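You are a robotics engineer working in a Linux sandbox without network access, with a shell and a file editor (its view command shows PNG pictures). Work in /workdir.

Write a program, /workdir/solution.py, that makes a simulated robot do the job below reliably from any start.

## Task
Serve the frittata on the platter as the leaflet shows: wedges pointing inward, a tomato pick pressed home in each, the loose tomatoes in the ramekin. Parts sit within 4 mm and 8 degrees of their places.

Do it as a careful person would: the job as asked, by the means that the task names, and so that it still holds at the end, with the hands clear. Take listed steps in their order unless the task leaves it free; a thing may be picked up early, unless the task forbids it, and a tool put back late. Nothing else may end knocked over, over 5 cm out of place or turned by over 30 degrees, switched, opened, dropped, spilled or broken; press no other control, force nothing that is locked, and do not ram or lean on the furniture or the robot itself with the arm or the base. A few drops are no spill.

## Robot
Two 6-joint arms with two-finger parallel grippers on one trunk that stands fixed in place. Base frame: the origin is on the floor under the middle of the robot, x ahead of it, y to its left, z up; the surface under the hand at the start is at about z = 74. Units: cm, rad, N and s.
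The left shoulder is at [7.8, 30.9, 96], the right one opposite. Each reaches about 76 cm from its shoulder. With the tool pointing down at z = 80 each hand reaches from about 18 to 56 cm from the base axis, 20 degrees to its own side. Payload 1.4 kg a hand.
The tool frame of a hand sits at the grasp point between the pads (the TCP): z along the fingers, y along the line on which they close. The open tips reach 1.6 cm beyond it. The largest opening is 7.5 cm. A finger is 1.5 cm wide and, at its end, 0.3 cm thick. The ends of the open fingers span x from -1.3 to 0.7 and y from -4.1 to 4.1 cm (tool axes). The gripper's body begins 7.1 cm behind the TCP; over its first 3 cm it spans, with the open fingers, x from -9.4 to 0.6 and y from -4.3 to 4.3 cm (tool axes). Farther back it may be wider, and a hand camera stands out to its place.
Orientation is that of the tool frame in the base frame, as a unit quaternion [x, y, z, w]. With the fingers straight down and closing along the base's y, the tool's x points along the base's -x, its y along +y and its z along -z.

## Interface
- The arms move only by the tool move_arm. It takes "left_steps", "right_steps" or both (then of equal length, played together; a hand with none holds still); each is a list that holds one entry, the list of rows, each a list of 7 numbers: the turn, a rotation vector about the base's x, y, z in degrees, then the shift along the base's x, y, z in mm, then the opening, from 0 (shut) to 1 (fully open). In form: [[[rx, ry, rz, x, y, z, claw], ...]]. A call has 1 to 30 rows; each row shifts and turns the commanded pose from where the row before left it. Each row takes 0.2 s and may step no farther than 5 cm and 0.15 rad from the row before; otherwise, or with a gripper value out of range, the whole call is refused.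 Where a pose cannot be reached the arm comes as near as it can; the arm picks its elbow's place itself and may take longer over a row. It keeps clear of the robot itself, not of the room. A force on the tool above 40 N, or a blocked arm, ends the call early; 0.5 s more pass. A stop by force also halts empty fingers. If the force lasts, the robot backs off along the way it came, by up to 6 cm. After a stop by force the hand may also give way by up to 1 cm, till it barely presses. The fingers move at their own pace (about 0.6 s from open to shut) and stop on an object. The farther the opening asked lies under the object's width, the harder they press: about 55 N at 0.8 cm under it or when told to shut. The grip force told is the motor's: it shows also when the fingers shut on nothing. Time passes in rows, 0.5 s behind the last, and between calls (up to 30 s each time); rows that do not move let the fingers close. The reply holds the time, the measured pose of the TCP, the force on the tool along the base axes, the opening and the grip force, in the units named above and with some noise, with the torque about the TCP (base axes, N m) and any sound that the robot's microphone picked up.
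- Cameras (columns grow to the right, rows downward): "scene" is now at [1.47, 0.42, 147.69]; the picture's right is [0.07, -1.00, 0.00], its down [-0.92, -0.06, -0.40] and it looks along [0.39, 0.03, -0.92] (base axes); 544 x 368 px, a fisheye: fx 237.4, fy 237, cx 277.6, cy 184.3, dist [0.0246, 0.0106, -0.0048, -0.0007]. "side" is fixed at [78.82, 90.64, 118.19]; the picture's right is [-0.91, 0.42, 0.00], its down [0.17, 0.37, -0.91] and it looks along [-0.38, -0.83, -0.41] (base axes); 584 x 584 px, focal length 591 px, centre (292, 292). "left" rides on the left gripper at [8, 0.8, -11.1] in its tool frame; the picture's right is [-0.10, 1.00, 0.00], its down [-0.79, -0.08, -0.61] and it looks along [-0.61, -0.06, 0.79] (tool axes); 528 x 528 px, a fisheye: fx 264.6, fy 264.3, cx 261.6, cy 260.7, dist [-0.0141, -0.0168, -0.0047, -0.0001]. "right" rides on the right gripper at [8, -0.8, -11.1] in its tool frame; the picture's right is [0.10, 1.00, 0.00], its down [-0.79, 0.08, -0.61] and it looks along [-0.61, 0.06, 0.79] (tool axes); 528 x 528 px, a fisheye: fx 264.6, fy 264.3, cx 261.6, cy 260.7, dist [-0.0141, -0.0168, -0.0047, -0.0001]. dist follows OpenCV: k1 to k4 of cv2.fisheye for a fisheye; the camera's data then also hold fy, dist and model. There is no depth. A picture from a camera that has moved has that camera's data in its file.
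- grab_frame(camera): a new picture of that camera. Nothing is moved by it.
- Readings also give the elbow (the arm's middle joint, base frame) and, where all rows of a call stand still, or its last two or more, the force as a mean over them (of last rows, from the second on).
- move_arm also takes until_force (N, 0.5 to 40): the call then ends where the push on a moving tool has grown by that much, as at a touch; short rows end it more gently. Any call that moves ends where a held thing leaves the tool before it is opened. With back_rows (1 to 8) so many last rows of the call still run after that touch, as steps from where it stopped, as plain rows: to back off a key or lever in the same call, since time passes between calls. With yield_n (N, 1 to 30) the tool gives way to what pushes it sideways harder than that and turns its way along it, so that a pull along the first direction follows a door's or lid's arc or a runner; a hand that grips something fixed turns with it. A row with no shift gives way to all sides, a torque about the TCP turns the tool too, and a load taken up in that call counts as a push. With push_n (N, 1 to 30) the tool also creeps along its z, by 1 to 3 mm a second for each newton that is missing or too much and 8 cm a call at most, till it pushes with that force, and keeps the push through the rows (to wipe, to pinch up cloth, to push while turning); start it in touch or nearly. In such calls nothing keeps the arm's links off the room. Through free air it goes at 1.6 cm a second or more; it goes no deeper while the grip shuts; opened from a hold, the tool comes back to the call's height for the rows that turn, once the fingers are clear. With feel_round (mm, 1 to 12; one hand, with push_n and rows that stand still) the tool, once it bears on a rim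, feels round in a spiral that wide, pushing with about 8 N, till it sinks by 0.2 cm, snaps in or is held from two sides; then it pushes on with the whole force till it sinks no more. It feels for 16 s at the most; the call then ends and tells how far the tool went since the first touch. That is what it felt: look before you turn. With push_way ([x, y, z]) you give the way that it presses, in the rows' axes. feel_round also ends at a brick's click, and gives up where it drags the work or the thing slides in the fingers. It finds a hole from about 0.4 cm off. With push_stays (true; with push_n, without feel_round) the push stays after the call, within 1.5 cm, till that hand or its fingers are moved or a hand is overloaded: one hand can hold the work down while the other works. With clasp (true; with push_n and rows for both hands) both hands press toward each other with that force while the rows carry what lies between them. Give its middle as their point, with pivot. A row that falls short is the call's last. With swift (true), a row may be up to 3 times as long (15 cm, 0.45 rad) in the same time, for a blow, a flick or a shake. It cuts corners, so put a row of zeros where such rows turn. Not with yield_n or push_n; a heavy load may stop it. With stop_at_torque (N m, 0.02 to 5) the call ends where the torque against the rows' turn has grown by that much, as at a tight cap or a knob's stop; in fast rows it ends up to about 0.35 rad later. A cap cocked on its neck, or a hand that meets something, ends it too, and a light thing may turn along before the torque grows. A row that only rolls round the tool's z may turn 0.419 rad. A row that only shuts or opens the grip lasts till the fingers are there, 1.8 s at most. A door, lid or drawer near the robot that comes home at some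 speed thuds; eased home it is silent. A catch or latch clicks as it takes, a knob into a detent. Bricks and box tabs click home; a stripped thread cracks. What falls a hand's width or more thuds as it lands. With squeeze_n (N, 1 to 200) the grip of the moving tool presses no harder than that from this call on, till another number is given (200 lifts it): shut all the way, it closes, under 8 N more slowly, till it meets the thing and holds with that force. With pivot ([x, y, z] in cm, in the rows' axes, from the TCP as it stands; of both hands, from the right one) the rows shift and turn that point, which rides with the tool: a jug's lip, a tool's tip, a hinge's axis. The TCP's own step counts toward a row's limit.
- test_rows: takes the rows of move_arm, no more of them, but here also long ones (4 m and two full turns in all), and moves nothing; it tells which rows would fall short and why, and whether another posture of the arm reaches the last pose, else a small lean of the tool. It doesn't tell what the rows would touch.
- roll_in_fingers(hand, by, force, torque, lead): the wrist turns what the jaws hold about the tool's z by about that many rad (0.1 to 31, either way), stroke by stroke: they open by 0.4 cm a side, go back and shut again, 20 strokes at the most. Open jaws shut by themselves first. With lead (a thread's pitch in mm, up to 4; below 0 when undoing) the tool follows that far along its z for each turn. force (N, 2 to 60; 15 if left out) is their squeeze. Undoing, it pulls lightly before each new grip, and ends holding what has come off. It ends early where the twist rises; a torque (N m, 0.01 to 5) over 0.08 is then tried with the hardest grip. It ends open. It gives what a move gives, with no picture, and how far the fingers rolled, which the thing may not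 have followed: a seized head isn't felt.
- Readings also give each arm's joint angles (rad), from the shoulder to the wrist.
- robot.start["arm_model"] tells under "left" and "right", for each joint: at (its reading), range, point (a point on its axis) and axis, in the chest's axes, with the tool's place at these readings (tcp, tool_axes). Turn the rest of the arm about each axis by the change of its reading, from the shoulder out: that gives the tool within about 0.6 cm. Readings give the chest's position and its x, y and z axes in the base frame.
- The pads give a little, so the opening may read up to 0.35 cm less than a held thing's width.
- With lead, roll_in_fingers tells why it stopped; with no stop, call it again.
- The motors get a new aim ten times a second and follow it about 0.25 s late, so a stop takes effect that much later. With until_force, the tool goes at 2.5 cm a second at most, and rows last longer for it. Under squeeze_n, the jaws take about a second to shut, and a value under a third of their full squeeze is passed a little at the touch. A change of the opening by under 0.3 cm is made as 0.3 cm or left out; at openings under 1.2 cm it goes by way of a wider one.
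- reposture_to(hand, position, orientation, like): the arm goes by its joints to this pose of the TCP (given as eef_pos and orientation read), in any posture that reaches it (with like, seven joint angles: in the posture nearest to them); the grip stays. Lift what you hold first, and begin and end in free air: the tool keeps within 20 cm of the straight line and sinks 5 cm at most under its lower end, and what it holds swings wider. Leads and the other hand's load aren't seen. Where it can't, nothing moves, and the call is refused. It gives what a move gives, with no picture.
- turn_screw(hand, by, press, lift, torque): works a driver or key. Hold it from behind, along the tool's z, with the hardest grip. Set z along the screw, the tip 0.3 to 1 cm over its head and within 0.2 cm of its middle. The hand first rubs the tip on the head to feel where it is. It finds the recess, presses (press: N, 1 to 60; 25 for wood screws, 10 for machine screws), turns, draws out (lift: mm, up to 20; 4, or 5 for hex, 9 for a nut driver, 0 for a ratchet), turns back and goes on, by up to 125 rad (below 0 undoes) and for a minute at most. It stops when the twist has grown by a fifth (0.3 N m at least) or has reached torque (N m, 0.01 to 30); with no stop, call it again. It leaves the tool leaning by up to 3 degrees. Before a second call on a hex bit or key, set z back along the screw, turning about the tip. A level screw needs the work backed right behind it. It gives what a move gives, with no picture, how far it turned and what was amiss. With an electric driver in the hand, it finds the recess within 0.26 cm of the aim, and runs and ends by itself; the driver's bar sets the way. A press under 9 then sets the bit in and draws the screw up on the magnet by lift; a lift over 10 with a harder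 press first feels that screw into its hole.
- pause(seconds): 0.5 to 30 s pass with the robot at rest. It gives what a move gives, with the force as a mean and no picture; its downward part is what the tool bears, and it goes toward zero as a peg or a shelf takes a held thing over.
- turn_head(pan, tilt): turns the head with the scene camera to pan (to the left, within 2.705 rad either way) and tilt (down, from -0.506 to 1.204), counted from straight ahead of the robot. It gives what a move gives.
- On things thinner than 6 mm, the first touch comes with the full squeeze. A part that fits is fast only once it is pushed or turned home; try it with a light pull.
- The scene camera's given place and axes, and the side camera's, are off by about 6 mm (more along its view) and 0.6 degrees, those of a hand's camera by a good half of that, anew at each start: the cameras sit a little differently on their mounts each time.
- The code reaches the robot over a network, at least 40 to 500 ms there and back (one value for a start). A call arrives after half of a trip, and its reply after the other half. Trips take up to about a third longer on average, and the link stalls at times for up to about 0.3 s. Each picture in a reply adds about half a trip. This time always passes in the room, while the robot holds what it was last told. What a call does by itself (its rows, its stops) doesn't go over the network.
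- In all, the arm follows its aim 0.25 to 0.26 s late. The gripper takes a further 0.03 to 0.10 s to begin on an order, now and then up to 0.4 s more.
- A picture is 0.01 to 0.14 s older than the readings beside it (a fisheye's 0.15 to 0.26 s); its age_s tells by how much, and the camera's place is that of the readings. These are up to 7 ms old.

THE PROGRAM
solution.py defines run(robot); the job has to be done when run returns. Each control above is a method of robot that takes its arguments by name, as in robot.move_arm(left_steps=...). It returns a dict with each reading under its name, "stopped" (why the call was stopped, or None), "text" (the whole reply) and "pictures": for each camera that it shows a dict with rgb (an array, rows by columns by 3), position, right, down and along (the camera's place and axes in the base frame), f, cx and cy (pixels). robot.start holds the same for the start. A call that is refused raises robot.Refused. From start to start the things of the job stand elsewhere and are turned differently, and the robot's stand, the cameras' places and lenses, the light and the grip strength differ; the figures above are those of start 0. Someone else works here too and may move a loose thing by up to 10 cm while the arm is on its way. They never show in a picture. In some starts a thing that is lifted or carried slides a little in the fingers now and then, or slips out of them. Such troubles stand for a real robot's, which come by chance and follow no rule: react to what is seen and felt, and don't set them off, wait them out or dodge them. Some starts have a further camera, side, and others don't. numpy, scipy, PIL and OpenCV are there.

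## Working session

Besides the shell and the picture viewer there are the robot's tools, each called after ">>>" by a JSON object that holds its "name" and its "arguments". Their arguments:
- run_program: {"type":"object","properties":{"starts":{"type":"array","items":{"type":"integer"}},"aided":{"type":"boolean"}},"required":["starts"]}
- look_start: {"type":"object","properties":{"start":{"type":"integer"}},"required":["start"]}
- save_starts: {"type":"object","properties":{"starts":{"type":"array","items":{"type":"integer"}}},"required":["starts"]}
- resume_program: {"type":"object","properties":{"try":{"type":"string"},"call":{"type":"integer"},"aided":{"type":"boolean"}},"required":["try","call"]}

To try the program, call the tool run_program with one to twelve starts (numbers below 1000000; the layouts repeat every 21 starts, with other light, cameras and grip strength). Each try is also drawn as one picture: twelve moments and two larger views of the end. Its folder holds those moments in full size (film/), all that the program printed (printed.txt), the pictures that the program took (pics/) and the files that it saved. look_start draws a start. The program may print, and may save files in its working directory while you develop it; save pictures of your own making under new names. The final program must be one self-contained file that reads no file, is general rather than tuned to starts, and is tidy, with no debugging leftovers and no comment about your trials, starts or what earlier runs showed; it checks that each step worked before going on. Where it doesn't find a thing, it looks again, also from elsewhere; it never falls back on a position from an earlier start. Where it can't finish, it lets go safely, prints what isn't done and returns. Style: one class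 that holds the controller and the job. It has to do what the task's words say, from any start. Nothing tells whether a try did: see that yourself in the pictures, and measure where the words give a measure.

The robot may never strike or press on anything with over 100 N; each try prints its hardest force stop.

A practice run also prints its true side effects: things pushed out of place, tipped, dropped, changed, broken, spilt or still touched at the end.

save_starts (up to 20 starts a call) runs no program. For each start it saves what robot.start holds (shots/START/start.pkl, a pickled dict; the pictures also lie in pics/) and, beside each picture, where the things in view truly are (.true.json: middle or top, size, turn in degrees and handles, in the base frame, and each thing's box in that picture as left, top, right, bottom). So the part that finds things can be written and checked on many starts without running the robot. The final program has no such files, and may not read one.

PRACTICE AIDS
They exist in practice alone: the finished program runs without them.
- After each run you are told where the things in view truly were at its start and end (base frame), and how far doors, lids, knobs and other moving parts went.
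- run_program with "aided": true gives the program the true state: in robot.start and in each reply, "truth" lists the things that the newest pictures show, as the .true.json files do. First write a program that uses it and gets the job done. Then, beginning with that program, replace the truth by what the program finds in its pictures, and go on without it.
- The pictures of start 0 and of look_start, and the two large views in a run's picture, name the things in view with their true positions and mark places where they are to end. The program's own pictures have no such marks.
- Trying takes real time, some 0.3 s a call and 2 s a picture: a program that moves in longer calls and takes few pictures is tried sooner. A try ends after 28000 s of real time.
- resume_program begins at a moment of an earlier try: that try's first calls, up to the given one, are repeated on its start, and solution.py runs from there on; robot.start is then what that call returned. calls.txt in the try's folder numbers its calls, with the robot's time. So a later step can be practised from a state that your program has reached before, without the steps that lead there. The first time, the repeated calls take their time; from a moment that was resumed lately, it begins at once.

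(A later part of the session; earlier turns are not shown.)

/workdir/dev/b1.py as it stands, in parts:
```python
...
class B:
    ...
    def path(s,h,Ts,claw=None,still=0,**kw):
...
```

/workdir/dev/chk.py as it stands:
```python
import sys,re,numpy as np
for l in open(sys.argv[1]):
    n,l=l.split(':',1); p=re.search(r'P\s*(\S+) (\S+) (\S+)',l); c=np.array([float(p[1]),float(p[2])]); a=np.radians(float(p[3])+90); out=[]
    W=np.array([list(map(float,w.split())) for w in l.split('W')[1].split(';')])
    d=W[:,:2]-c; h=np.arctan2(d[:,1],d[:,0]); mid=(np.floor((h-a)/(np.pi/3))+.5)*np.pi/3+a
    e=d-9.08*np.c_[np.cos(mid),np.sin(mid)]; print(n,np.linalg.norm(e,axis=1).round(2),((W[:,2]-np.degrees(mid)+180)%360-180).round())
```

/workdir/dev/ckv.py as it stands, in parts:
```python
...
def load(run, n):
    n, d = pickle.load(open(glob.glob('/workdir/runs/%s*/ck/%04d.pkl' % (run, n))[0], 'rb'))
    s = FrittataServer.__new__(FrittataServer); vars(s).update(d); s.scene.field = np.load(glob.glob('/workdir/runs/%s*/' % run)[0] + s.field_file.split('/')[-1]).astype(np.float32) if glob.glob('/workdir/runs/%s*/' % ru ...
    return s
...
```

>>> {"name": "run_program", "arguments": {"starts": [222,223,225,226,227,228,230,231,232,235,240,242], "aided": false}}

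```text
start 222: the program ran to its end; ended at 2120 s after 820 calls; force stops 0; side effects: none; picture: runs/080_start222/film.png
truly, at the start (base frame, cm): serving platter middle [56.5, -4.0, 74.8], turned -90.0 degrees; salad ramekin middle [70.9, -38.5, 75.7], turned -26.0 degrees; salad tomato middle [55.5, -49.1, 75.2], turned 81.0 degrees; salad tomato middle [48.6, -24.4, 75.2], turned 100.0 degrees; salad tomato middle [38.0, -23.0, 75.2], turned -82.0 degrees; salad tomato middle [30.3, -25.1, 75.2], turned -41.0 degrees; frittata wedge middle [51.9, 35.5, 76.5], turned -9.0 degrees; frittata wedge middle [72.8, 27.1, 75.7], turned -132.0 degrees; frittata wedge middle [34.5, 2.0, 75.3], turned -77.0 degrees; frittata wedge middle [41.4, 32.0, 75.3], turned 58.0 degrees; frittata wedge middle [63.9, 38.7, 76.1], turned -131.0 degrees; frittata wedge middle [67.5, 18.4, 76.7], turned -1.0 degrees; tomato pick middle [46.2, -40.6, 75.8], turned 38.0 degrees; tomato pick middle [47.4, -29.4, 75.2], turned -113.0 degrees; tomato pick middle [33.4, -8.6, 75.2], turned -147.0 degrees; tomato pick middle [31.5, -16.9, 75.2], turned 49.0 degrees
truly, at the end (base frame, cm): serving platter middle [42.1, -2.0, 74.8], turned -92.0 degrees; salad ramekin middle [42.1, -1.9, 76.5], turned -20.0 degrees; salad tomato middle [42.0, -3.9, 76.4], turned -127.0 degrees; salad tomato middle [42.4, 0.0, 76.4], turned -151.0 degrees; salad tomato middle [43.8, -2.1, 76.4], turned -18.0 degrees; salad tomato middle [40.4, -1.7, 76.4], turned 35.0 degrees; frittata wedge middle [49.9, -6.9, 76.1], turned -32.0 degrees; frittata wedge middle [34.4, 2.8, 76.1], turned 147.0 degrees; frittata wedge middle [50.1, 2.3, 76.1], turned 28.0 degrees; frittata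 wedge middle [41.9, -10.9, 76.1], turned -92.0 degrees; frittata wedge middle [34.1, -6.3, 76.1], turned -151.0 degrees; frittata wedge middle [42.4, 7.1, 76.1], turned 87.0 degrees; tomato pick middle [51.4, 2.9, 79.1], turned -113.0 degrees; tomato pick middle [41.9, -12.3, 79.1], turned -77.0 degrees; tomato pick middle [42.5, 8.5, 79.1], turned -92.0 degrees; tomato pick middle [51.1, -7.6, 79.1], turned -106.0 degrees
trying again: the wedge is not where it was
trying again: the pick does not lie as its grasp was planned
the frittata is served

start 223: the program ran to its end; ended at 2210 s after 869 calls; force stops 0; side effects: none; picture: runs/080_start223/film.png
truly, at the start (base frame, cm): serving platter middle [56.5, 1.0, 74.8], turned -90.0 degrees; salad ramekin middle [67.0, -22.5, 75.7], turned -90.0 degrees; salad tomato middle [32.6, -25.6, 75.2], turned 88.0 degrees; salad tomato middle [35.2, -17.2, 75.2], turned 16.0 degrees; salad tomato middle [38.9, -28.2, 75.2], turned -42.0 degrees; salad tomato middle [66.3, -32.6, 75.2], turned -107.0 degrees; frittata wedge middle [63.1, 47.5, 75.3], turned -91.0 degrees; frittata wedge middle [47.4, 31.9, 76.5], turned -166.0 degrees; frittata wedge middle [47.2, 22.0, 76.5], turned 0.0 degrees; frittata wedge middle [54.8, 44.7, 76.0], turned -68.0 degrees; frittata wedge middle [60.4, 30.0, 76.5], turned 180.0 degrees; frittata wedge middle [34.7, 18.5, 75.3], turned 22.0 degrees; tomato pick middle [49.0, -16.7, 75.2], turned 46.0 degrees; tomato pick middle [78.8, -30.1, 75.2], turned 36.0 degrees; tomato pick middle [53.1, -43.3, 75.2], turned 27.0 degrees; tomato pick middle [63.7, -39.4, 75.2], turned 139.0 degrees
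truly, at the end (base frame, cm): serving platter middle [42.0, 0.8, 74.8], turned -90.0 degrees; salad ramekin middle [42.1, 0.8, 76.5], turned -89.0 degrees; salad tomato middle [43.9, 0.8, 76.4], turned 117.0 degrees; salad tomato middle [41.9, 2.8, 76.4], turned 48.0 degrees; salad tomato middle [40.1, 0.7, 76.4], turned -31.0 degrees; salad tomato middle [41.9, -1.5, 76.4], turned -11.0 degrees; frittata wedge middle [34.3, 5.3, 76.1], turned 151.0 degrees; frittata wedge middle [34.3, -3.6, 76.1], turned -148.0 degrees; frittata wedge middle [50.0, -3.7, 76.1], turned -30.0 degrees; frittata wedge middle [42.1, -8.2, 76.1], turned -88.0 degrees; frittata wedge middle [41.9, 10.0, 76.1], turned 92.0 degrees; frittata wedge middle [49.9, 5.5, 76.1], turned 32.0 degrees; tomato pick middle [42.1, -9.6, 79.1], turned -92.0 degrees; tomato pick middle [33.1, -4.4, 79.1], turned -133.0 degrees; tomato pick middle [41.9, 11.4, 79.1], turned -85.0 degrees; tomato pick middle [33.0, 6.0, 79.1], turned -72.0 degrees
trying again: the hand is not on the rim
trying again: the wedge is not where it was
the frittata is served

start 225: the program ran to its end; ended at 2134 s after 872 calls; force stops 0; side effects: none; picture: runs/080_start225/film.png
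truly, at the start (base frame, cm): serving platter middle [56.5, 1.0, 74.8], turned -90.0 degrees; salad ramekin middle [66.2, -25.4, 75.7], turned 25.0 degrees; salad tomato middle [36.0, -10.7, 75.2], turned -97.0 degrees; salad tomato middle [37.3, -1.3, 75.2], turned -86.0 degrees; salad tomato middle [53.1, -42.1, 75.2], turned 105.0 degrees; salad tomato middle [58.0, -40.8, 75.2], turned -163.0 degrees; frittata wedge middle [59.0, 44.6, 75.9], turned -63.0 degrees; frittata wedge middle [51.4, 29.6, 76.5], turned 1.0 degrees; frittata wedge middle [36.5, 23.1, 75.3], turned 87.0 degrees; frittata wedge middle [70.9, 37.3, 76.3], turned -67.0 degrees; frittata wedge middle [62.5, 23.8, 76.5], turned -56.0 degrees; frittata wedge middle [34.1, 12.0, 75.3], turned -51.0 degrees; tomato pick middle [49.9, -13.5, 75.6], turned 45.0 degrees; tomato pick middle [68.9, -38.0, 75.2], turned 66.0 degrees; tomato pick middle [34.8, -29.5, 75.2], turned 130.0 degrees; tomato pick middle [39.3, -24.8, 75.2], turned -166.0 degrees
truly, at the end (base frame, cm): serving platter middle [42.2, 1.1, 74.8], turned -91.0 degrees; salad ramekin middle [42.3, 1.1, 76.5], turned 83.0 degrees; salad tomato middle [40.5, 1.0, 76.4], turned 164.0 degrees; salad tomato middle [42.4, -0.8, 76.4], turned -125.0 degrees; salad tomato middle [44.3, 1.0, 76.4], turned 105.0 degrees; salad tomato middle [42.5, 3.3, 76.4], turned -62.0 degrees; frittata wedge middle [42.3, 10.1, 76.1], turned 90.0 degrees; frittata wedge middle [42.2, -8.0, 76.1], turned -90.0 degrees; frittata wedge middle [50.1, -3.7, 76.1], turned -31.0 degrees; frittata wedge middle [34.5, 5.7, 76.1], turned 149.0 degrees; frittata wedge middle [50.2, 5.4, 76.1], turned 29.0 degrees; frittata wedge middle [34.4, -3.5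, 76.1], turned -150.0 degrees; tomato pick middle [42.2, -9.4, 79.1], turned 74.0 degrees; tomato pick middle [33.2, -4.2, 79.1], turned -29.0 degrees; tomato pick middle [51.3, -4.4, 79.1], turned -110.0 degrees; tomato pick middle [42.3, 11.5, 79.1], turned 25.0 degrees
trying again: the hand is not on the rim
trying again: the pick does not lie as its grasp was planned
the frittata is served

start 226: the program ran to its end; ended at 2853 s after 1104 calls; force stops 0; side effects: none; picture: runs/080_start226/film.png
truly, at the start (base frame, cm): serving platter middle [56.5, -4.0, 74.8], turned -90.0 degrees; salad ramekin middle [67.7, -25.4, 75.7], turned -174.0 degrees; salad tomato middle [65.4, -33.3, 75.2], turned -99.0 degrees; salad tomato middle [73.8, -33.8, 75.2], turned 43.0 degrees; salad tomato middle [46.8, -28.2, 75.8], turned 82.0 degrees; salad tomato middle [33.9, -33.6, 75.2], turned 12.0 degrees; frittata wedge middle [54.3, 39.8, 75.4], turned -151.0 degrees; frittata wedge middle [38.3, 25.4, 75.3], turned 95.0 degrees; frittata wedge middle [33.8, 9.2, 75.3], turned -1.0 degrees; frittata wedge middle [68.2, 25.8, 76.5], turned -73.0 degrees; frittata wedge middle [62.1, 42.5, 75.3], turned -88.0 degrees; frittata wedge middle [63.0, 16.5, 76.5], turned -177.0 degrees; tomato pick middle [43.2, -46.2, 75.2], turned 79.0 degrees; tomato pick middle [25.7, -41.4, 75.2], turned 36.0 degrees; tomato pick middle [28.5, -12.2, 75.2], turned -48.0 degrees; tomato pick middle [53.5, -43.1, 75.2], turned 59.0 degrees
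truly, at the end (base frame, cm): serving platter middle [42.4, -3.6, 74.8], turned -90.0 degrees; salad ramekin middle [42.3, -3.6, 76.5], turned -163.0 degrees; salad tomato middle [42.6, -1.4, 76.4], turned -6.0 degrees; salad tomato middle [42.1, -5.8, 76.4], turned 113.0 degrees; salad tomato middle [40.7, -3.7, 76.4], turned 78.0 degrees; salad tomato middle [43.9, -3.7, 76.4], turned 37.0 degrees; frittata wedge middle [42.5, 5.5, 76.1], turned 90.0 degrees; frittata wedge middle [50.4, -8.1, 76.1], turned -30.0 degrees; frittata wedge middle [42.5, -12.6, 76.1], turned -90.0 degrees; frittata wedge middle [34.6, 0.9, 76.1], turned 150.0 degrees; frittata wedge middle [34.4, -8.1, 76.1], turned -151.0 degrees; frittata wedge middle [50.3, 0.8, 76.1], turned 30.0 degrees; tomato pick middle [42.4, -14.0, 79.1], turned -100.0 degrees; tomato pick middle [33.4, 1.6, 79.1], turned -78.0 degrees; tomato pick middle [33.2, -8.7, 79.1], turned -83.0 degrees; tomato pick middle [51.6, -8.8, 79.1], turned -107.0 degrees
trying again: stopped in row 8 (left hand): the held thing left the tool; the commanded pose is now the measured one
trying again: the hand is not on the rim
trying again: stopped in row 12 (left hand): the held thing left the tool; the commanded pose is now the measured one
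the frittata is served

start 227: the program ran to its end; ended at 2249 s after 957 calls; force stops 0; side effects: none; picture: runs/080_start227/film.png
truly, at the start (base frame, cm): serving platter middle [56.5, 1.0, 74.8], turned -90.0 degrees; salad ramekin middle [66.6, -21.4, 75.7], turned 148.0 degrees; salad tomato middle [30.2, -17.5, 75.2], turned -161.0 degrees; salad tomato middle [36.8, -1.6, 75.2], turned 53.0 degrees; salad tomato middle [58.7, -36.5, 75.2], turned 55.0 degrees; salad tomato middle [73.6, -35.2, 75.2], turned 63.0 degrees; frittata wedge middle [48.6, 39.7, 76.5], turned -160.0 degrees; frittata wedge middle [37.5, 32.1, 75.3], turned -96.0 degrees; frittata wedge middle [35.4, 17.4, 75.3], turned -42.0 degrees; frittata wedge middle [47.5, 28.6, 76.5], turned 16.0 degrees; frittata wedge middle [64.7, 23.9, 76.5], turned 72.0 degrees; frittata wedge middle [63.8, 45.0, 75.3], turned 146.0 degrees; tomato pick middle [34.8, 6.6, 75.2], turned 38.0 degrees; tomato pick middle [47.7, -33.3, 75.2], turned 62.0 degrees; tomato pick middle [45.9, -27.5, 75.8], turned -87.0 degrees; tomato pick middle [39.0, -19.6, 75.2], turned 157.0 degrees
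truly, at the end (base frame, cm): serving platter middle [42.0, 0.6, 74.8], turned -97.0 degrees; salad ramekin middle [42.0, 0.6, 76.5], turned 142.0 degrees; salad tomato middle [43.9, 0.5, 76.4], turned -109.0 degrees; salad tomato middle [40.0, 0.7, 76.4], turned -9.0 degrees; salad tomato middle [42.1, 2.4, 76.4], turned 157.0 degrees; salad tomato middle [41.7, -1.6, 76.4], turned 136.0 degrees; frittata wedge middle [33.7, -2.9, 76.1], turned -158.0 degrees; frittata wedge middle [49.2, -4.7, 76.1], turned -38.0 degrees; frittata wedge middle [50.2, 4.2, 76.1], turned 23.0 degrees; frittata wedge middle [40.9, -8.4, 76.1], turned -99.0 degrees; frittata wedge middle [42.9, 9.7, 76.1], turned 85.0 degrees; frittata wedge middle [34.7, 6.1, 76.1], turned 143.0 degrees; tomato pick middle [43.1, 11.1, 79.1], turned -78.0 degrees; tomato pick middle [32.4, -3.4, 79.1], turned -35.0 degrees; tomato pick middle [51.5, 4.7, 79.1], turned -81.0 degrees; tomato pick middle [33.5, 6.9, 79.1], turned 32.0 degrees
trying again: the hand is not on the rim
trying again: the hand is not on the rim
trying again: stopped in row 9 (left hand): the held thing left the tool; the commanded pose is now the measured one
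trying again: stopped in row 8 (left hand): the held thing left the tool; the commanded pose is now the measured one
trying again: stopped in row 7 (left hand): the held thing left the tool; the commanded pose is now the measured one
the frittata is served

start 228: the program ran to its end; ended at 2744 s after 1169 calls; force stops 0; side effects: fp pick4 broken; picture: runs/080_start228/film.png
truly, at the start (base frame, cm): serving platter middle [56.5, 1.0, 74.8], turned -90.0 degrees; salad ramekin middle [68.8, -23.0, 75.7], turned -91.0 degrees; salad tomato middle [36.9, -35.8, 75.2], turned -111.0 degrees; salad tomato middle [29.2, -19.8, 75.2], turned 104.0 degrees; salad tomato middle [76.4, -23.9, 75.2], turned 176.0 degrees; salad tomato middle [34.7, -14.5, 75.2], turned 100.0 degrees; frittata wedge middle [44.9, 40.5, 76.5], turned -99.0 degrees; frittata wedge middle [34.8, 18.4, 75.3], turned 12.0 degrees; frittata wedge middle [42.5, 28.7, 76.5], turned -41.0 degrees; frittata wedge middle [60.4, 45.8, 75.3], turned -153.0 degrees; frittata wedge middle [54.9, 30.9, 76.5], turned 91.0 degrees; frittata wedge middle [60.4, 22.0, 76.5], turned 180.0 degrees; tomato pick middle [55.1, -38.1, 75.2], turned -97.0 degrees; tomato pick middle [64.7, -35.3, 75.2], turned -121.0 degrees; tomato pick middle [48.2, -43.4, 75.2], turned 14.0 degrees; tomato pick middle [35.7, -1.2, 75.2], turned 166.0 degrees
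truly, at the end (base frame, cm): serving platter middle [42.6, 1.0, 74.8], turned -89.0 degrees; salad ramekin middle [42.6, 1.1, 76.5], turned -76.0 degrees; salad tomato middle [44.8, 1.0, 76.4], turned -136.0 degrees; salad tomato middle [42.7, 3.1, 76.4], turned 126.0 degrees; salad tomato middle [42.5, -0.8, 76.4], turned -119.0 degrees; salad tomato middle [40.8, 1.1, 76.4], turned 116.0 degrees; frittata wedge middle [34.8, -3.5, 76.1], turned -150.0 degrees; frittata wedge middle [50.5, 5.8, 76.1], turned 31.0 degrees; frittata wedge middle [50.5, -3.4, 76.1], turned -30.0 degrees; frittata wedge middle [34.9, 5.4, 76.1], turned 149.0 degrees; frittata wedge middle [42.7, -7.8, 76.1], turned -89.0 degrees; frittata wedge middle [42.5, 10.1, 76.1], turned 91.0 degrees; tomato pick middle [51.7, 6.6, 79.1], turned -102.0 degrees; tomato pick middle [42.5, 11.5, 79.1], turned -93.0 degrees; tomato pick middle [51.8, -4.1, 79.1], turned -101.0 degrees; tomato pick middle [33.7, 6.1, 79.1], turned -80.0 degrees
trying again: the hand is not on the rim
trying again: the pick missed the hole
trying again: the pick missed the hole
trying again: the pick does not lie as its grasp was planned
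trying again: the pick does not lie as its grasp was planned
trying again: the pick does not lie as its grasp was planned
trying again: the pick does not lie as its grasp was planned
trying again: the pick does not lie as its grasp was planned
trying again: the pick does not lie as its grasp was planned
the frittata is served

start 230: the program ran to its end; ended at 6935 s after 2713 calls; force stops 0; side effects: none; picture: runs/080_start230/film.png
truly, at the start (base frame, cm): serving platter middle [61.5, 6.0, 74.8], turned -90.0 degrees; salad ramekin middle [76.8, -17.1, 75.7], turned -2.0 degrees; salad tomato middle [53.0, -38.5, 75.2], turned -142.0 degrees; salad tomato middle [37.9, -37.3, 75.2], turned -78.0 degrees; salad tomato middle [64.9, -34.4, 75.2], turned 156.0 degrees; salad tomato middle [50.4, -31.5, 75.8], turned -17.0 degrees; frittata wedge middle [54.8, 45.3, 76.5], turned -10.0 degrees; frittata wedge middle [44.9, 38.5, 76.0], turned 21.0 degrees; frittata wedge middle [44.0, 29.7, 76.1], turned -6.0 degrees; frittata wedge middle [66.7, 49.9, 75.7], turned -36.0 degrees; frittata wedge middle [66.6, 37.5, 76.5], turned 19.0 degrees; frittata wedge middle [56.3, 29.0, 76.5], turned -32.0 degrees; tomato pick middle [39.6, 0.1, 75.2], turned 63.0 degrees; tomato pick middle [41.3, 13.7, 75.2], turned -47.0 degrees; tomato pick middle [40.8, -28.4, 75.2], turned 80.0 degrees; tomato pick middle [59.0, -36.6, 75.2], turned -71.0 degrees
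truly, at the end (base frame, cm): serving platter middle [43.1, 4.6, 74.8], turned -90.0 degrees; salad ramekin middle [43.0, 4.6, 76.5], turned 67.0 degrees; salad tomato middle [41.4, 4.6, 76.4], turned -51.0 degrees; salad tomato middle [45.0, 4.4, 76.4], turned -85.0 degrees; salad tomato middle [43.2, 2.5, 76.4], turned -108.0 degrees; salad tomato middle [43.1, 6.8, 76.4], turned 69.0 degrees; frittata wedge middle [35.1, 0.1, 76.1], turned -151.0 degrees; frittata wedge middle [51.1, 9.1, 76.1], turned 30.0 degrees; frittata wedge middle [51.0, -0.1, 76.1], turned -30.0 degrees; frittata wedge middle [39.0, 43.4, 75.4], turned -67.0 degrees; frittata wedge middle [43.3, 13.6, 76.1], turned 90.0 degrees; frittata wedge middle [42.9, -4.5, 76.1], turned -90.0 degrees; tomato pick middle [35.2, -18.1, 75.2], turned 22.0 degrees; tomato pick middle [33.1, -32.2, 75.2], turned -5.0 degrees; tomato pick middle [40.8, -28.4, 75.2], turned 80.0 degrees; tomato pick middle [59.0, -36.6, 75.2], turned -71.0 degrees
trying again: the pick is not where it was
trying again: the grip on the wedge failed
trying again: the wedge is not where it was
not in place: wedge (1 of 6), pick (6 of 6)

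start 231: the program ran to its end; ended at 2532 s after 917 calls; force stops 0; side effects: none; picture: runs/080_start231/film.png
truly, at the start (base frame, cm): serving platter middle [56.5, 1.0, 74.8], turned -90.0 degrees; salad ramekin middle [66.4, -20.9, 75.7], turned -93.0 degrees; salad tomato middle [32.6, 2.7, 75.2], turned 36.0 degrees; salad tomato middle [58.1, -42.7, 75.2], turned -22.0 degrees; salad tomato middle [44.0, -23.8, 75.8], turned 71.0 degrees; salad tomato middle [34.3, -22.5, 75.2], turned -154.0 degrees; frittata wedge middle [59.6, 46.8, 75.3], turned -39.0 degrees; frittata wedge middle [36.0, 16.8, 75.3], turned 3.0 degrees; frittata wedge middle [47.2, 22.0, 76.5], turned 0.0 degrees; frittata wedge middle [44.1, 40.5, 76.5], turned 3.0 degrees; frittata wedge middle [60.4, 30.0, 76.5], turned 180.0 degrees; frittata wedge middle [50.1, 31.3, 76.5], turned 103.0 degrees; tomato pick middle [36.0, -4.1, 75.2], turned 122.0 degrees; tomato pick middle [74.5, -30.0, 75.2], turned -27.0 degrees; tomato pick middle [31.9, -41.7, 75.2], turned -117.0 degrees; tomato pick middle [45.3, -43.2, 75.2], turned 87.0 degrees
truly, at the end (base frame, cm): serving platter middle [42.2, 1.3, 74.8], turned -91.0 degrees; salad ramekin middle [42.1, 1.3, 76.5], turned -91.0 degrees; salad tomato middle [42.0, -0.5, 76.4], turned 147.0 degrees; salad tomato middle [40.0, 1.3, 76.4], turned 48.0 degrees; salad tomato middle [43.9, 1.2, 76.4], turned 62.0 degrees; salad tomato middle [42.1, 3.4, 76.4], turned -102.0 degrees; frittata wedge middle [34.3, 6.0, 76.1], turned 150.0 degrees; frittata wedge middle [34.1, -3.2, 76.1], turned -152.0 degrees; frittata wedge middle [49.9, -3.2, 76.1], turned -31.0 degrees; frittata wedge middle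 [49.9, 5.9, 76.1], turned 31.0 degrees; frittata wedge middle [42.2, 10.5, 76.1], turned 89.0 degrees; frittata wedge middle [42.0, -7.8, 76.1], turned -91.0 degrees; tomato pick middle [51.1, -3.9, 79.1], turned -102.0 degrees; tomato pick middle [32.9, -3.9, 79.1], turned -79.0 degrees; tomato pick middle [42.0, -9.2, 79.1], turned -121.0 degrees; tomato pick middle [42.2, 11.9, 79.1], turned -81.0 degrees
trying again: the hand is not on the rim
trying again: the pick does not lie as its grasp was planned
the frittata is served

start 232: the program ran to its end; ended at 2805 s after 1104 calls; force stops 0; side effects: none; picture: runs/080_start232/film.png
truly, at the start (base frame, cm): serving platter middle [56.5, -4.0, 74.8], turned -90.0 degrees; salad ramekin middle [73.6, -38.0, 75.7], turned -157.0 degrees; salad tomato middle [56.6, -42.0, 75.2], turned -119.0 degrees; salad tomato middle [36.6, -30.7, 75.2], turned 75.0 degrees; salad tomato middle [51.3, -46.7, 75.2], turned 21.0 degrees; salad tomato middle [30.7, -1.0, 75.2], turned 15.0 degrees; frittata wedge middle [50.5, 33.6, 76.5], turned 8.0 degrees; frittata wedge middle [49.6, 25.6, 76.5], turned -11.0 degrees; frittata wedge middle [51.3, 16.4, 76.5], turned 179.0 degrees; frittata wedge middle [59.8, 39.7, 76.2], turned 131.0 degrees; frittata wedge middle [71.8, 33.3, 76.1], turned 3.0 degrees; frittata wedge middle [67.9, 21.1, 76.5], turned -93.0 degrees; tomato pick middle [22.9, -17.7, 75.2], turned 100.0 degrees; tomato pick middle [43.9, -37.7, 75.8], turned 100.0 degrees; tomato pick middle [27.3, -44.0, 75.2], turned -165.0 degrees; tomato pick middle [42.4, -21.3, 75.8], turned 165.0 degrees
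truly, at the end (base frame, cm): serving platter middle [42.4, -0.8, 74.8], turned -88.0 degrees; salad ramekin middle [42.4, -0.7, 76.5], turned -61.0 degrees; salad tomato middle [44.3, -1.0, 76.4], turned -163.0 degrees; salad tomato middle [42.3, 1.2, 76.4], turned 93.0 degrees; salad tomato middle [42.3, -2.8, 76.4], turned 101.0 degrees; salad tomato middle [40.6, -0.8, 76.4], turned -90.0 degrees; frittata wedge middle [42.7, -9.7, 76.1], turned -88.0 degrees; frittata wedge middle [50.3, -4.9, 76.1], turned -27.0 degrees; frittata wedge middle [49.8, 4.1, 76.1], turned 32.0 degrees; frittata wedge middle [34.7, -5.6, 76.1], turned -148.0 degrees; frittata wedge middle [42.0, 8.2, 76.1], turned 92.0 degrees; frittata wedge middle [34.5, 3.4, 76.1], turned 152.0 degrees; tomato pick middle [42.7, -11.1, 79.1], turned -120.0 degrees; tomato pick middle [51.6, -5.6, 79.1], turned -108.0 degrees; tomato pick middle [33.5, -6.3, 79.1], turned -78.0 degrees; tomato pick middle [51.0, 4.8, 79.1], turned -54.0 degrees
trying again: the wedge cannot be set down as it is held
the frittata is served

start 235: the program ran to its end; ended at 1635 s after 689 calls; force stops 0; side effects: none; picture: runs/080_start235/film.png
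truly, at the start (base frame, cm): serving platter middle [56.5, -9.0, 74.8], turned -90.0 degrees; salad ramekin middle [71.7, -39.6, 75.7], turned -31.0 degrees; salad tomato middle [29.1, -45.5, 75.2], turned -138.0 degrees; salad tomato middle [31.2, -36.1, 75.2], turned 56.0 degrees; salad tomato middle [43.0, -54.4, 75.2], turned -12.0 degrees; salad tomato middle [37.2, -30.3, 75.2], turned -44.0 degrees; frittata wedge middle [37.0, 13.1, 75.3], turned 121.0 degrees; frittata wedge middle [57.5, 31.0, 76.5], turned -98.0 degrees; frittata wedge middle [47.2, 12.0, 76.5], turned 0.0 degrees; frittata wedge middle [39.2, 29.2, 76.1], turned 4.0 degrees; frittata wedge middle [60.4, 20.0, 76.5], turned 180.0 degrees; frittata wedge middle [70.3, 25.9, 75.3], turned -112.0 degrees; tomato pick middle [61.1, -50.6, 75.2], turned -87.0 degrees; tomato pick middle [39.5, -40.2, 75.2], turned -140.0 degrees; tomato pick middle [52.6, -46.0, 75.2], turned -8.0 degrees; tomato pick middle [33.4, -9.2, 75.2], turned -34.0 degrees
truly, at the end (base frame, cm): serving platter middle [42.3, -7.4, 74.8], turned -89.0 degrees; salad ramekin middle [79.3, -39.3, 75.7], turned -33.0 degrees; salad tomato middle [29.1, -45.5, 75.2], turned -138.0 degrees; salad tomato middle [31.2, -36.1, 75.2], turned 56.0 degrees; salad tomato middle [43.0, -54.4, 75.2], turned -12.0 degrees; salad tomato middle [37.2, -30.3, 75.2], turned -44.0 degrees; frittata wedge middle [50.1, -2.9, 76.1], turned 32.0 degrees; frittata wedge middle [34.6, -12.2, 76.1], turned -149.0 degrees; frittata wedge middle [50.3, -11.9, 76.1], turned -28.0 degrees; frittata wedge middle [42.6, -16.6, 76.1], turned -88.0 degrees; frittata wedge middle [42.2, 1.6, 76.1], turned 92.0 degrees; frittata wedge middle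 [34.4, -3.1, 76.1], turned 151.0 degrees; tomato pick middle [33.1, -2.4, 79.1], turned -104.0 degrees; tomato pick middle [51.3, -2.1, 79.1], turned 41.0 degrees; tomato pick middle [42.1, 3.0, 79.1], turned -74.0 degrees; tomato pick middle [51.5, -12.6, 79.1], turned -106.0 degrees
trying again: the grip on the ramekin failed
trying again: no place to look from
trying again: no place to look from
trying again: no place to look from
trying again: no place to look from
trying again: no place to look from
trying again: no place to look from
trying again: no place to look from
trying again: no place to look from
trying again: no place to look from
trying again: no place to look from
trying again: no place to look from
trying again: no place to look from
trying again: no place to look from
not in place: ramekin (1 of 1), tomato (4 of 4)

start 240: the program ran to its end; ended at 2363 s after 960 calls; force stops 0; side effects: none; picture: runs/080_start240/film.png
truly, at the start (base frame, cm): serving platter middle [57.6, 2.3, 74.8], turned -90.0 degrees; salad ramekin middle [66.0, -19.8, 75.7], turned -97.0 degrees; salad tomato middle [37.9, -25.2, 75.2], turned 88.0 degrees; salad tomato middle [57.6, -41.9, 75.2], turned -28.0 degrees; salad tomato middle [39.4, -7.8, 75.2], turned 35.0 degrees; salad tomato middle [24.1, -28.0, 75.2], turned -171.0 degrees; frittata wedge middle [34.9, 17.6, 75.3], turned -108.0 degrees; frittata wedge middle [41.8, 33.2, 76.5], turned -146.0 degrees; frittata wedge middle [34.6, 1.8, 75.3], turned -101.0 degrees; frittata wedge middle [53.2, 47.4, 76.3], turned 18.0 degrees; frittata wedge middle [61.8, 30.2, 76.5], turned -20.0 degrees; frittata wedge middle [65.2, 40.1, 76.7], turned 25.0 degrees; tomato pick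 middle [36.4, -16.3, 75.2], turned -137.0 degrees; tomato pick middle [32.0, -31.8, 75.2], turned -177.0 degrees; tomato pick middle [41.0, -43.9, 75.2], turned -152.0 degrees; tomato pick middle [60.6, -30.6, 75.2], turned 90.0 degrees
truly, at the end (base frame, cm): serving platter middle [42.8, 0.6, 74.8], turned -94.0 degrees; salad ramekin middle [42.7, 0.7, 76.5], turned -32.0 degrees; salad tomato middle [44.5, 0.5, 76.4], turned 93.0 degrees; salad tomato middle [42.4, -1.5, 76.4], turned 54.0 degrees; salad tomato middle [40.8, 0.5, 76.4], turned -73.0 degrees; salad tomato middle [42.8, 2.4, 76.4], turned -149.0 degrees; frittata wedge middle [42.2, -8.5, 76.1], turned -96.0 degrees; frittata wedge middle [50.9, 4.6, 76.1], turned 25.0 degrees; frittata wedge middle [34.7, -3.4, 76.1], turned -155.0 degrees; frittata wedge middle [43.4, 9.7, 76.1], turned 87.0 degrees; frittata wedge middle [50.2, -4.5, 76.1], turned -35.0 degrees; frittata wedge middle [35.4, 5.8, 76.1], turned 146.0 degrees; tomato pick middle [52.2, 5.2, 79.1], turned -104.0 degrees; tomato pick middle [34.2, 6.6, 79.1], turned -78.0 degrees; tomato pick middle [42.0, -9.9, 79.1], turned -171.0 degrees; tomato pick middle [33.5, -4.0, 79.1], turned 22.0 degrees
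trying again: the hand is not on the rim
the frittata is served

start 242: the program ran to its end; ended at 2552 s after 973 calls; force stops 0; side effects: none; picture: runs/080_start242/film.png
truly, at the start (base frame, cm): serving platter middle [56.5, 6.0, 74.8], turned -90.0 degrees; salad ramekin middle [66.8, -22.4, 75.7], turned 82.0 degrees; salad tomato middle [67.4, -12.9, 75.2], turned 47.0 degrees; salad tomato middle [24.9, -5.7, 75.2], turned -22.0 degrees; salad tomato middle [38.7, -14.8, 75.2], turned -151.0 degrees; salad tomato middle [35.5, -23.4, 75.2], turned -96.0 degrees; frittata wedge middle [51.1, 49.6, 76.5], turned -94.0 degrees; frittata wedge middle [46.9, 34.3, 76.5], turned 0.0 degrees; frittata wedge middle [36.5, 8.5, 75.3], turned 105.0 degrees; frittata wedge middle [60.4, 38.9, 76.5], turned -115.0 degrees; frittata wedge middle [69.2, 45.0, 75.3], turned -91.0 degrees; frittata wedge middle [34.5, 21.7, 75.3], turned -40.0 degrees; tomato pick middle [43.6, -36.0, 75.2], turned -66.0 degrees; tomato pick middle [48.6, -18.9, 75.2], turned -9.0 degrees; tomato pick middle [65.5, -33.4, 75.2], turned -37.0 degrees; tomato pick middle [55.4, -30.2, 75.2], turned 176.0 degrees
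truly, at the end (base frame, cm): serving platter middle [42.5, 6.1, 74.8], turned -82.0 degrees; salad ramekin middle [42.4, 6.1, 76.5], turned 150.0 degrees; salad tomato middle [40.3, 6.1, 76.4], turned 28.0 degrees; salad tomato middle [42.1, 8.0, 76.4], turned 6.0 degrees; salad tomato middle [44.2, 6.3, 76.4], turned -166.0 degrees; salad tomato middle [42.6, 4.4, 76.4], turned -64.0 degrees; frittata wedge middle [49.6, 11.7, 76.1], turned 38.0 degrees; frittata wedge middle [50.8, 2.9, 76.1], turned -22.0 degrees; frittata wedge middle [41.0, 15.2, 76.1], turned 98.0 degrees; frittata wedge middle [35.3, 0.6, 76.1], turned -142.0 degrees; frittata wedge middle [34.0, 9.4, 76.1], turned 158.0 degrees; frittata wedge middle [43.6, -2.8, 76.1], turned -82.0 degrees; tomato pick middle [40.8, 16.6, 79.1], turned -72.0 degrees; tomato pick middle [34.2, -0.2, 79.1], turned -66.0 degrees; tomato pick middle [52.1, 2.4, 79.1], turned -170.0 degrees; tomato pick middle [43.7, -4.2, 79.1], turned -94.0 degrees
trying again: the hand is not on the rim
trying again: the hand is not on the rim
trying again: stopped in row 8 (left hand): the held thing left the tool; the commanded pose is now the measured one
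the frittata is served
```

```bash
cd /workdir; cat > /tmp/c80.txt <<'EOF'
222: P 42.1 -2.0 -92 W 49.9 -6.9 -32; 34.4 2.8 147; 50.1 2.3 28; 41.9 -10.9 -92; 34.1 -6.3 -151; 42.4 7.1 87
223: P 42.0 0.8 -90 W 34.3 5.3 151; 34.3 -3.6 -148; 50.0 -3.7 -30; 42.1 -8.2 -88; 41.9 10.0 92; 49.9 5.5 32
225: P 42.2 1.1 -91 W 42.3 10.1 90; 42.2 -8.0 -90; 50.1 -3.7 -31; 34.5 5.7 149; 50.2 5.4 29; 34.4 -3.5 -150
226: P 42.4 -3.6 -90 W 42.5 5.5 90; 50.4 -8.1 -30; 42.5 -12.6 -90; 34.6 0.9 150; 34.4 -8.1 -151; 50.3 0.8 30
227: P 42.0 0.6 -97 W 33.7 -2.9 -158; 49.2 -4.7 -38; 50.2 4.2 23; 40.9 -8.4 -99; 42.9 9.7 85; 34.7 6.1 143
228: P 42.6 1.0 -89 W 34.8 -3.5 -150; 50.5 5.8 31; 50.5 -3.4 -30; 34.9 5.4 149; 42.7 -7.8 -89; 42.5 10.1 91
231: P 42.2 1.3 -91 W 34.3 6.0 150; 34.1 -3.2 -152; 49.9 -3.2 -31; 49.9 5.9 31; 42.2 10.5 89; 42.0 -7.8 -91
232: P 42.4 -0.8 -88 W 42.7 -9.7 -88; 50.3 -4.9 -27; 49.8 4.1 32; 34.7 -5.6 -148; 42.0 8.2 92; 34.5 3.4 152
240: P 42.8 0.6 -94 W 42.2 -8.5 -96; 50.9 4.6 25; 34.7 -3.4 -155; 43.4 9.7 87; 50.2 -4.5 -35; 35.4 5.8 146
242: P 42.5 6.1 -82 W 49.6 11.7 38; 50.8 2.9 -22; 41.0 15.2 98; 35.3 0.6 -142; 34.0 9.4 158; 43.6 -2.8 -82
EOF
python dev/chk.py /tmp/c80.txt; python - <<'EOF'
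import glob,json,os,numpy as np,cv2
def lst(n):
    calls=[l.split() for l in open(f'runs/080_start{n}/calls.txt')]
    fs=sorted((f for f in glob.glob(f'runs/080_start{n}/pics/*.json') if '/000_' not in f),key=lambda f:int(os.path.basename(f).split('_')[0]))
    return fs
for n,a,b in ((230,-45,-1),(235,22,45)):
    fs=lst(n); print(n,len(fs),' '.join('[%s %s]'%(os.path.basename(f)[:-9],','.join('%.0f'%x for x in json.load(open(f))['position'])) for f in fs[a:b]))
A=[cv2.resize(cv2.imread(f[:-4]+'png'),(396,396)) for f in lst(230)[-16:-8]]
B=[cv2.resize(cv2.imread(f[:-4]+'png'),(396,396)) for f in lst(235)[22:50] if 'right' in f][-8:]
B+= [A[0]*0]*(8-len(B))
cv2.imwrite('v/f80.png',np.vstack([np.hstack(A[:4]),np.hstack(A[4:]),np.hstack(B[:4]),np.hstack(B[4:])]))
EOF
```

```text
222 [0.13 0.01 0.04 0.21 0.04 0.03] [ 0. -1.  0.  0.  1. -1.]
223 [0.17 0.22 0.14 0.13 0.16 0.16] [1. 2. 0. 2. 2. 2.]
225 [0.1  0.16 0.17 0.11 0.12 0.24] [ 1.  1.  0. -0.  0.  1.]
226 [0.1  0.14 0.13 0.08 0.14 0.14] [ 0.  0.  0.  0. -1.  0.]
227 [0.08 0.17 0.17 0.01 0.22 0.06] [-1. -1.  0. -2.  2.  0.]
228 [0.18 0.17 0.04 0.24 0.28 0.06] [-1.  0. -1. -2.  0.  0.]
231 [0.12 0.19 0.2  0.31 0.2  0.05] [ 1. -1.  0.  2.  0.  0.]
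232 [0.18 0.2  0.31 0.01 0.11 0.13] [0. 1. 0. 0. 0. 0.]
240 [0.05 0.06 0.06 0.05 0.13 0.18] [-2. -1. -1.  1. -1.  0.]
242 [0.06 0.23 0.26 0.1  0.13 0.19] [ 0.  0.  0.  0. -0.  0.]
230 628 [2610_ 42,49,89] [2612_ 28,36,86] [2614_ 35,53,91] [2622_ 35,53,87] [2630_ 35,51,91] [2632_ 43,47,89] [2634_ 28,34,85] [2636_ 34,51,91] [2643_ 35,51,86] [2646_ 35,53,90] [2653_ 34,54,90] [2655_ 42,49,90] [2657_ 28,36,86] [2659_ 35,53,91] [2666_ 35,53,86] [2669_ 35,50,91] [2676_ 35,51,91] [2678_ 43,47,89] [2680_ 28,34,85] [2682_ 35,51,91] [2690_ 35,51,86] [2693_ 35,53,90] [2703_ 35,54,90] [2705_ 43,49,90] [2707_ 28,39,86] [2709_ 35,53,91] [2717_ 35,53,86] [2728_ 35,51,91] [2731_ 43,47,89] [2733_ 28,34,85] [2735_ 35,51,91] [2742_ 35,51,86] [2745_ 35,53,90] [2754_ 35,54,90] [2756_ 43,49,90] [2758_ 29,36,86] [2760_ 35,53,91] [2767_ 35,53,87] [2775_ 34,51,90] [2777_ 43,47,89] [2779_ 28,34,85] [2781_ 35,51,91] [2788_ 35,51,86] [2791_ 35,52,90]
235 167 [068_r 26,-6,91] [073_r 26,-6,87] [078_r 26,-3,89] [085_r 26,-3,89] [088_r 42,-17,92] [110_r 27,-15,93] [113_r 64,-41,92] [115_r 62,-47,84] [120_r 58,-43,84] [136_r 63,-41,93] [138_r 60,-51,83] [142_r 61,-29,84] [144_ 38,13,84] [152_ 38,13,80] [157_ 44,-7,84] [159_ 43,-6,81] [167_ 47,-5,91] [169_ 55,-0,89] [171_ 41,30,93] [173_ 31,27,91] [176_ 29,30,81] [183_ 29,30,77] [188_ 44,-8,84]
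```

View /workdir/v/f80.png

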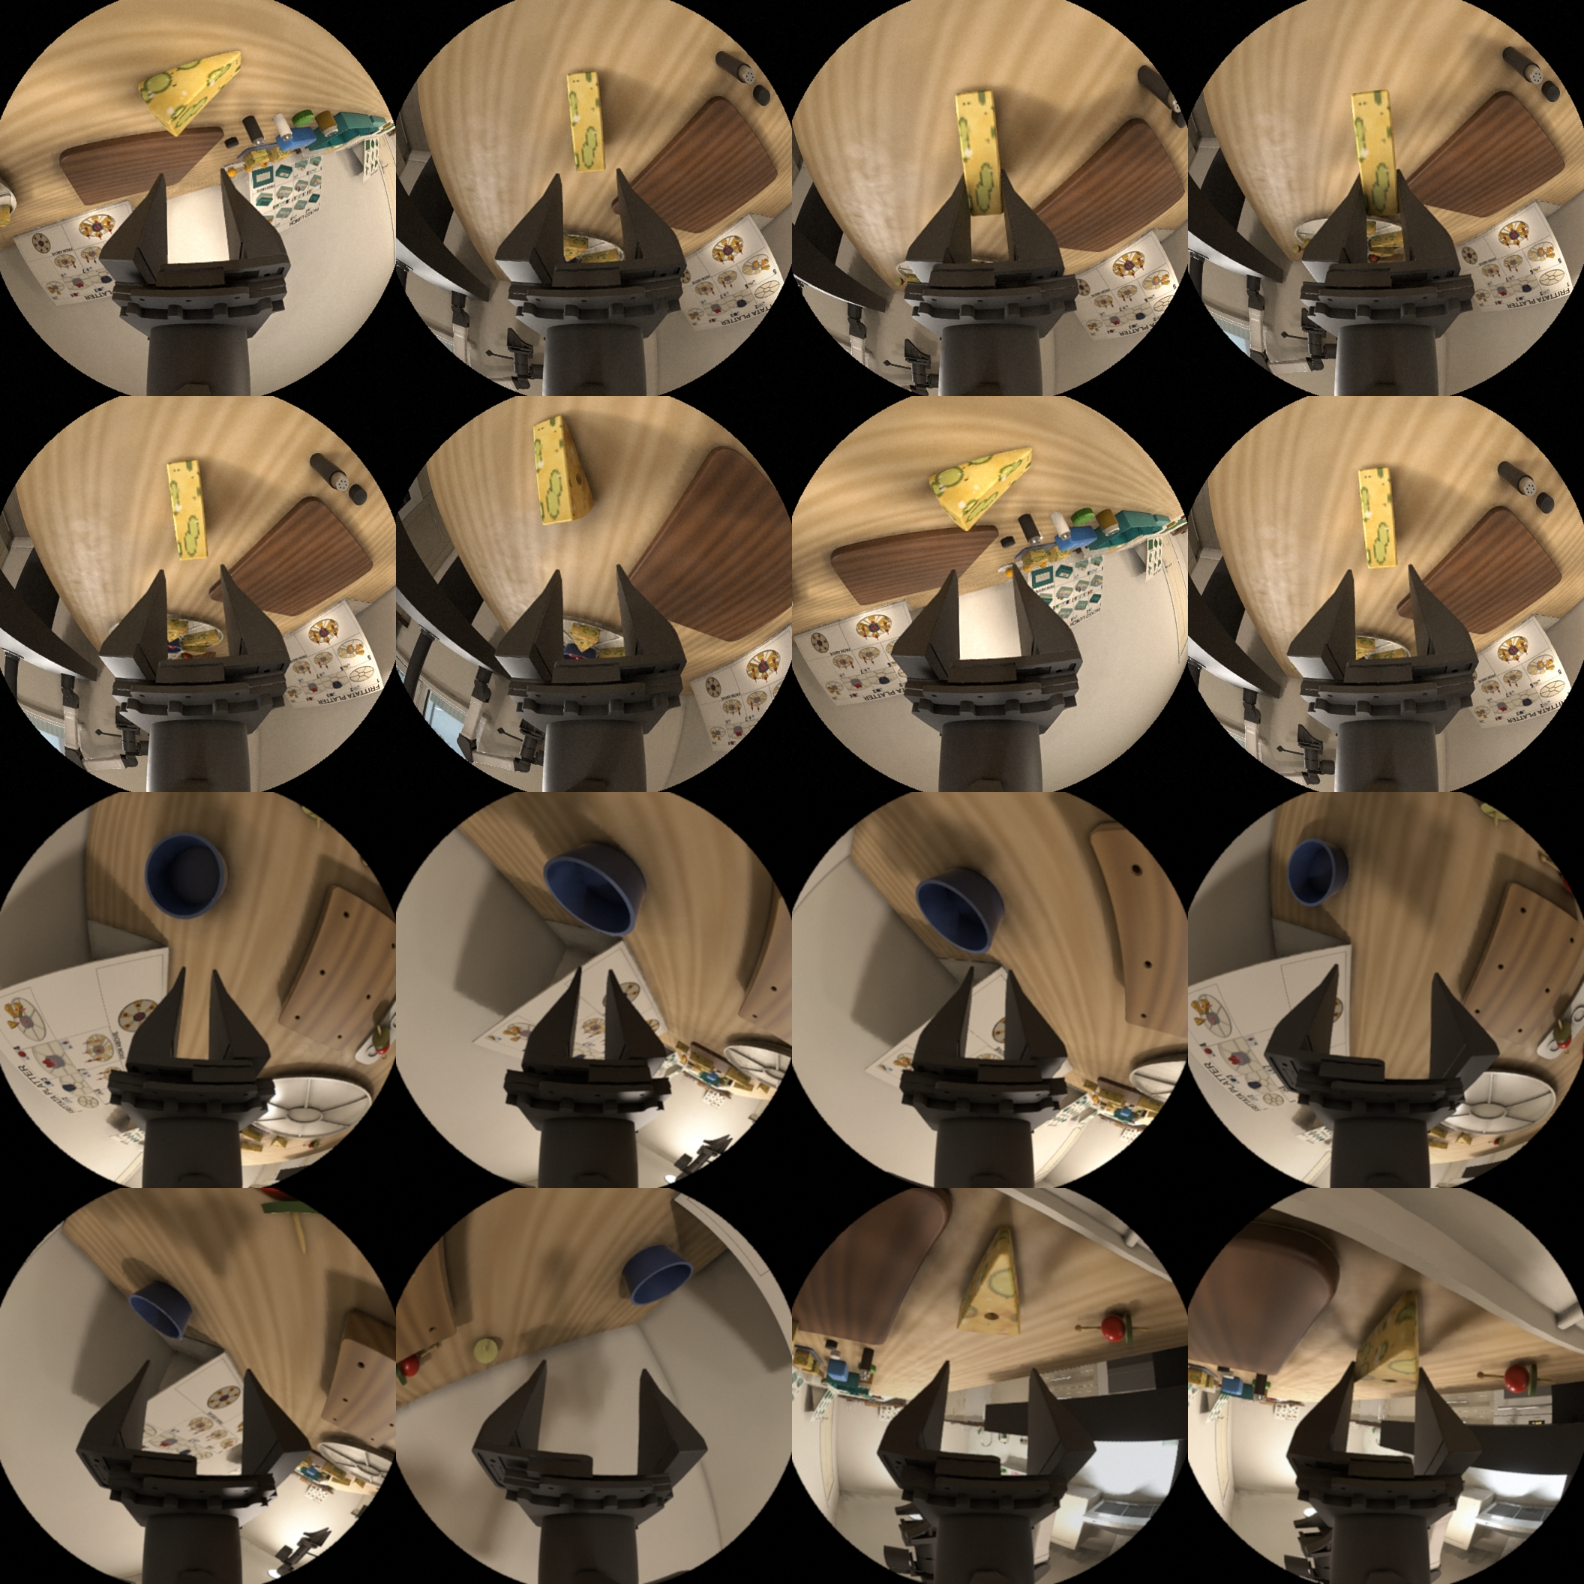

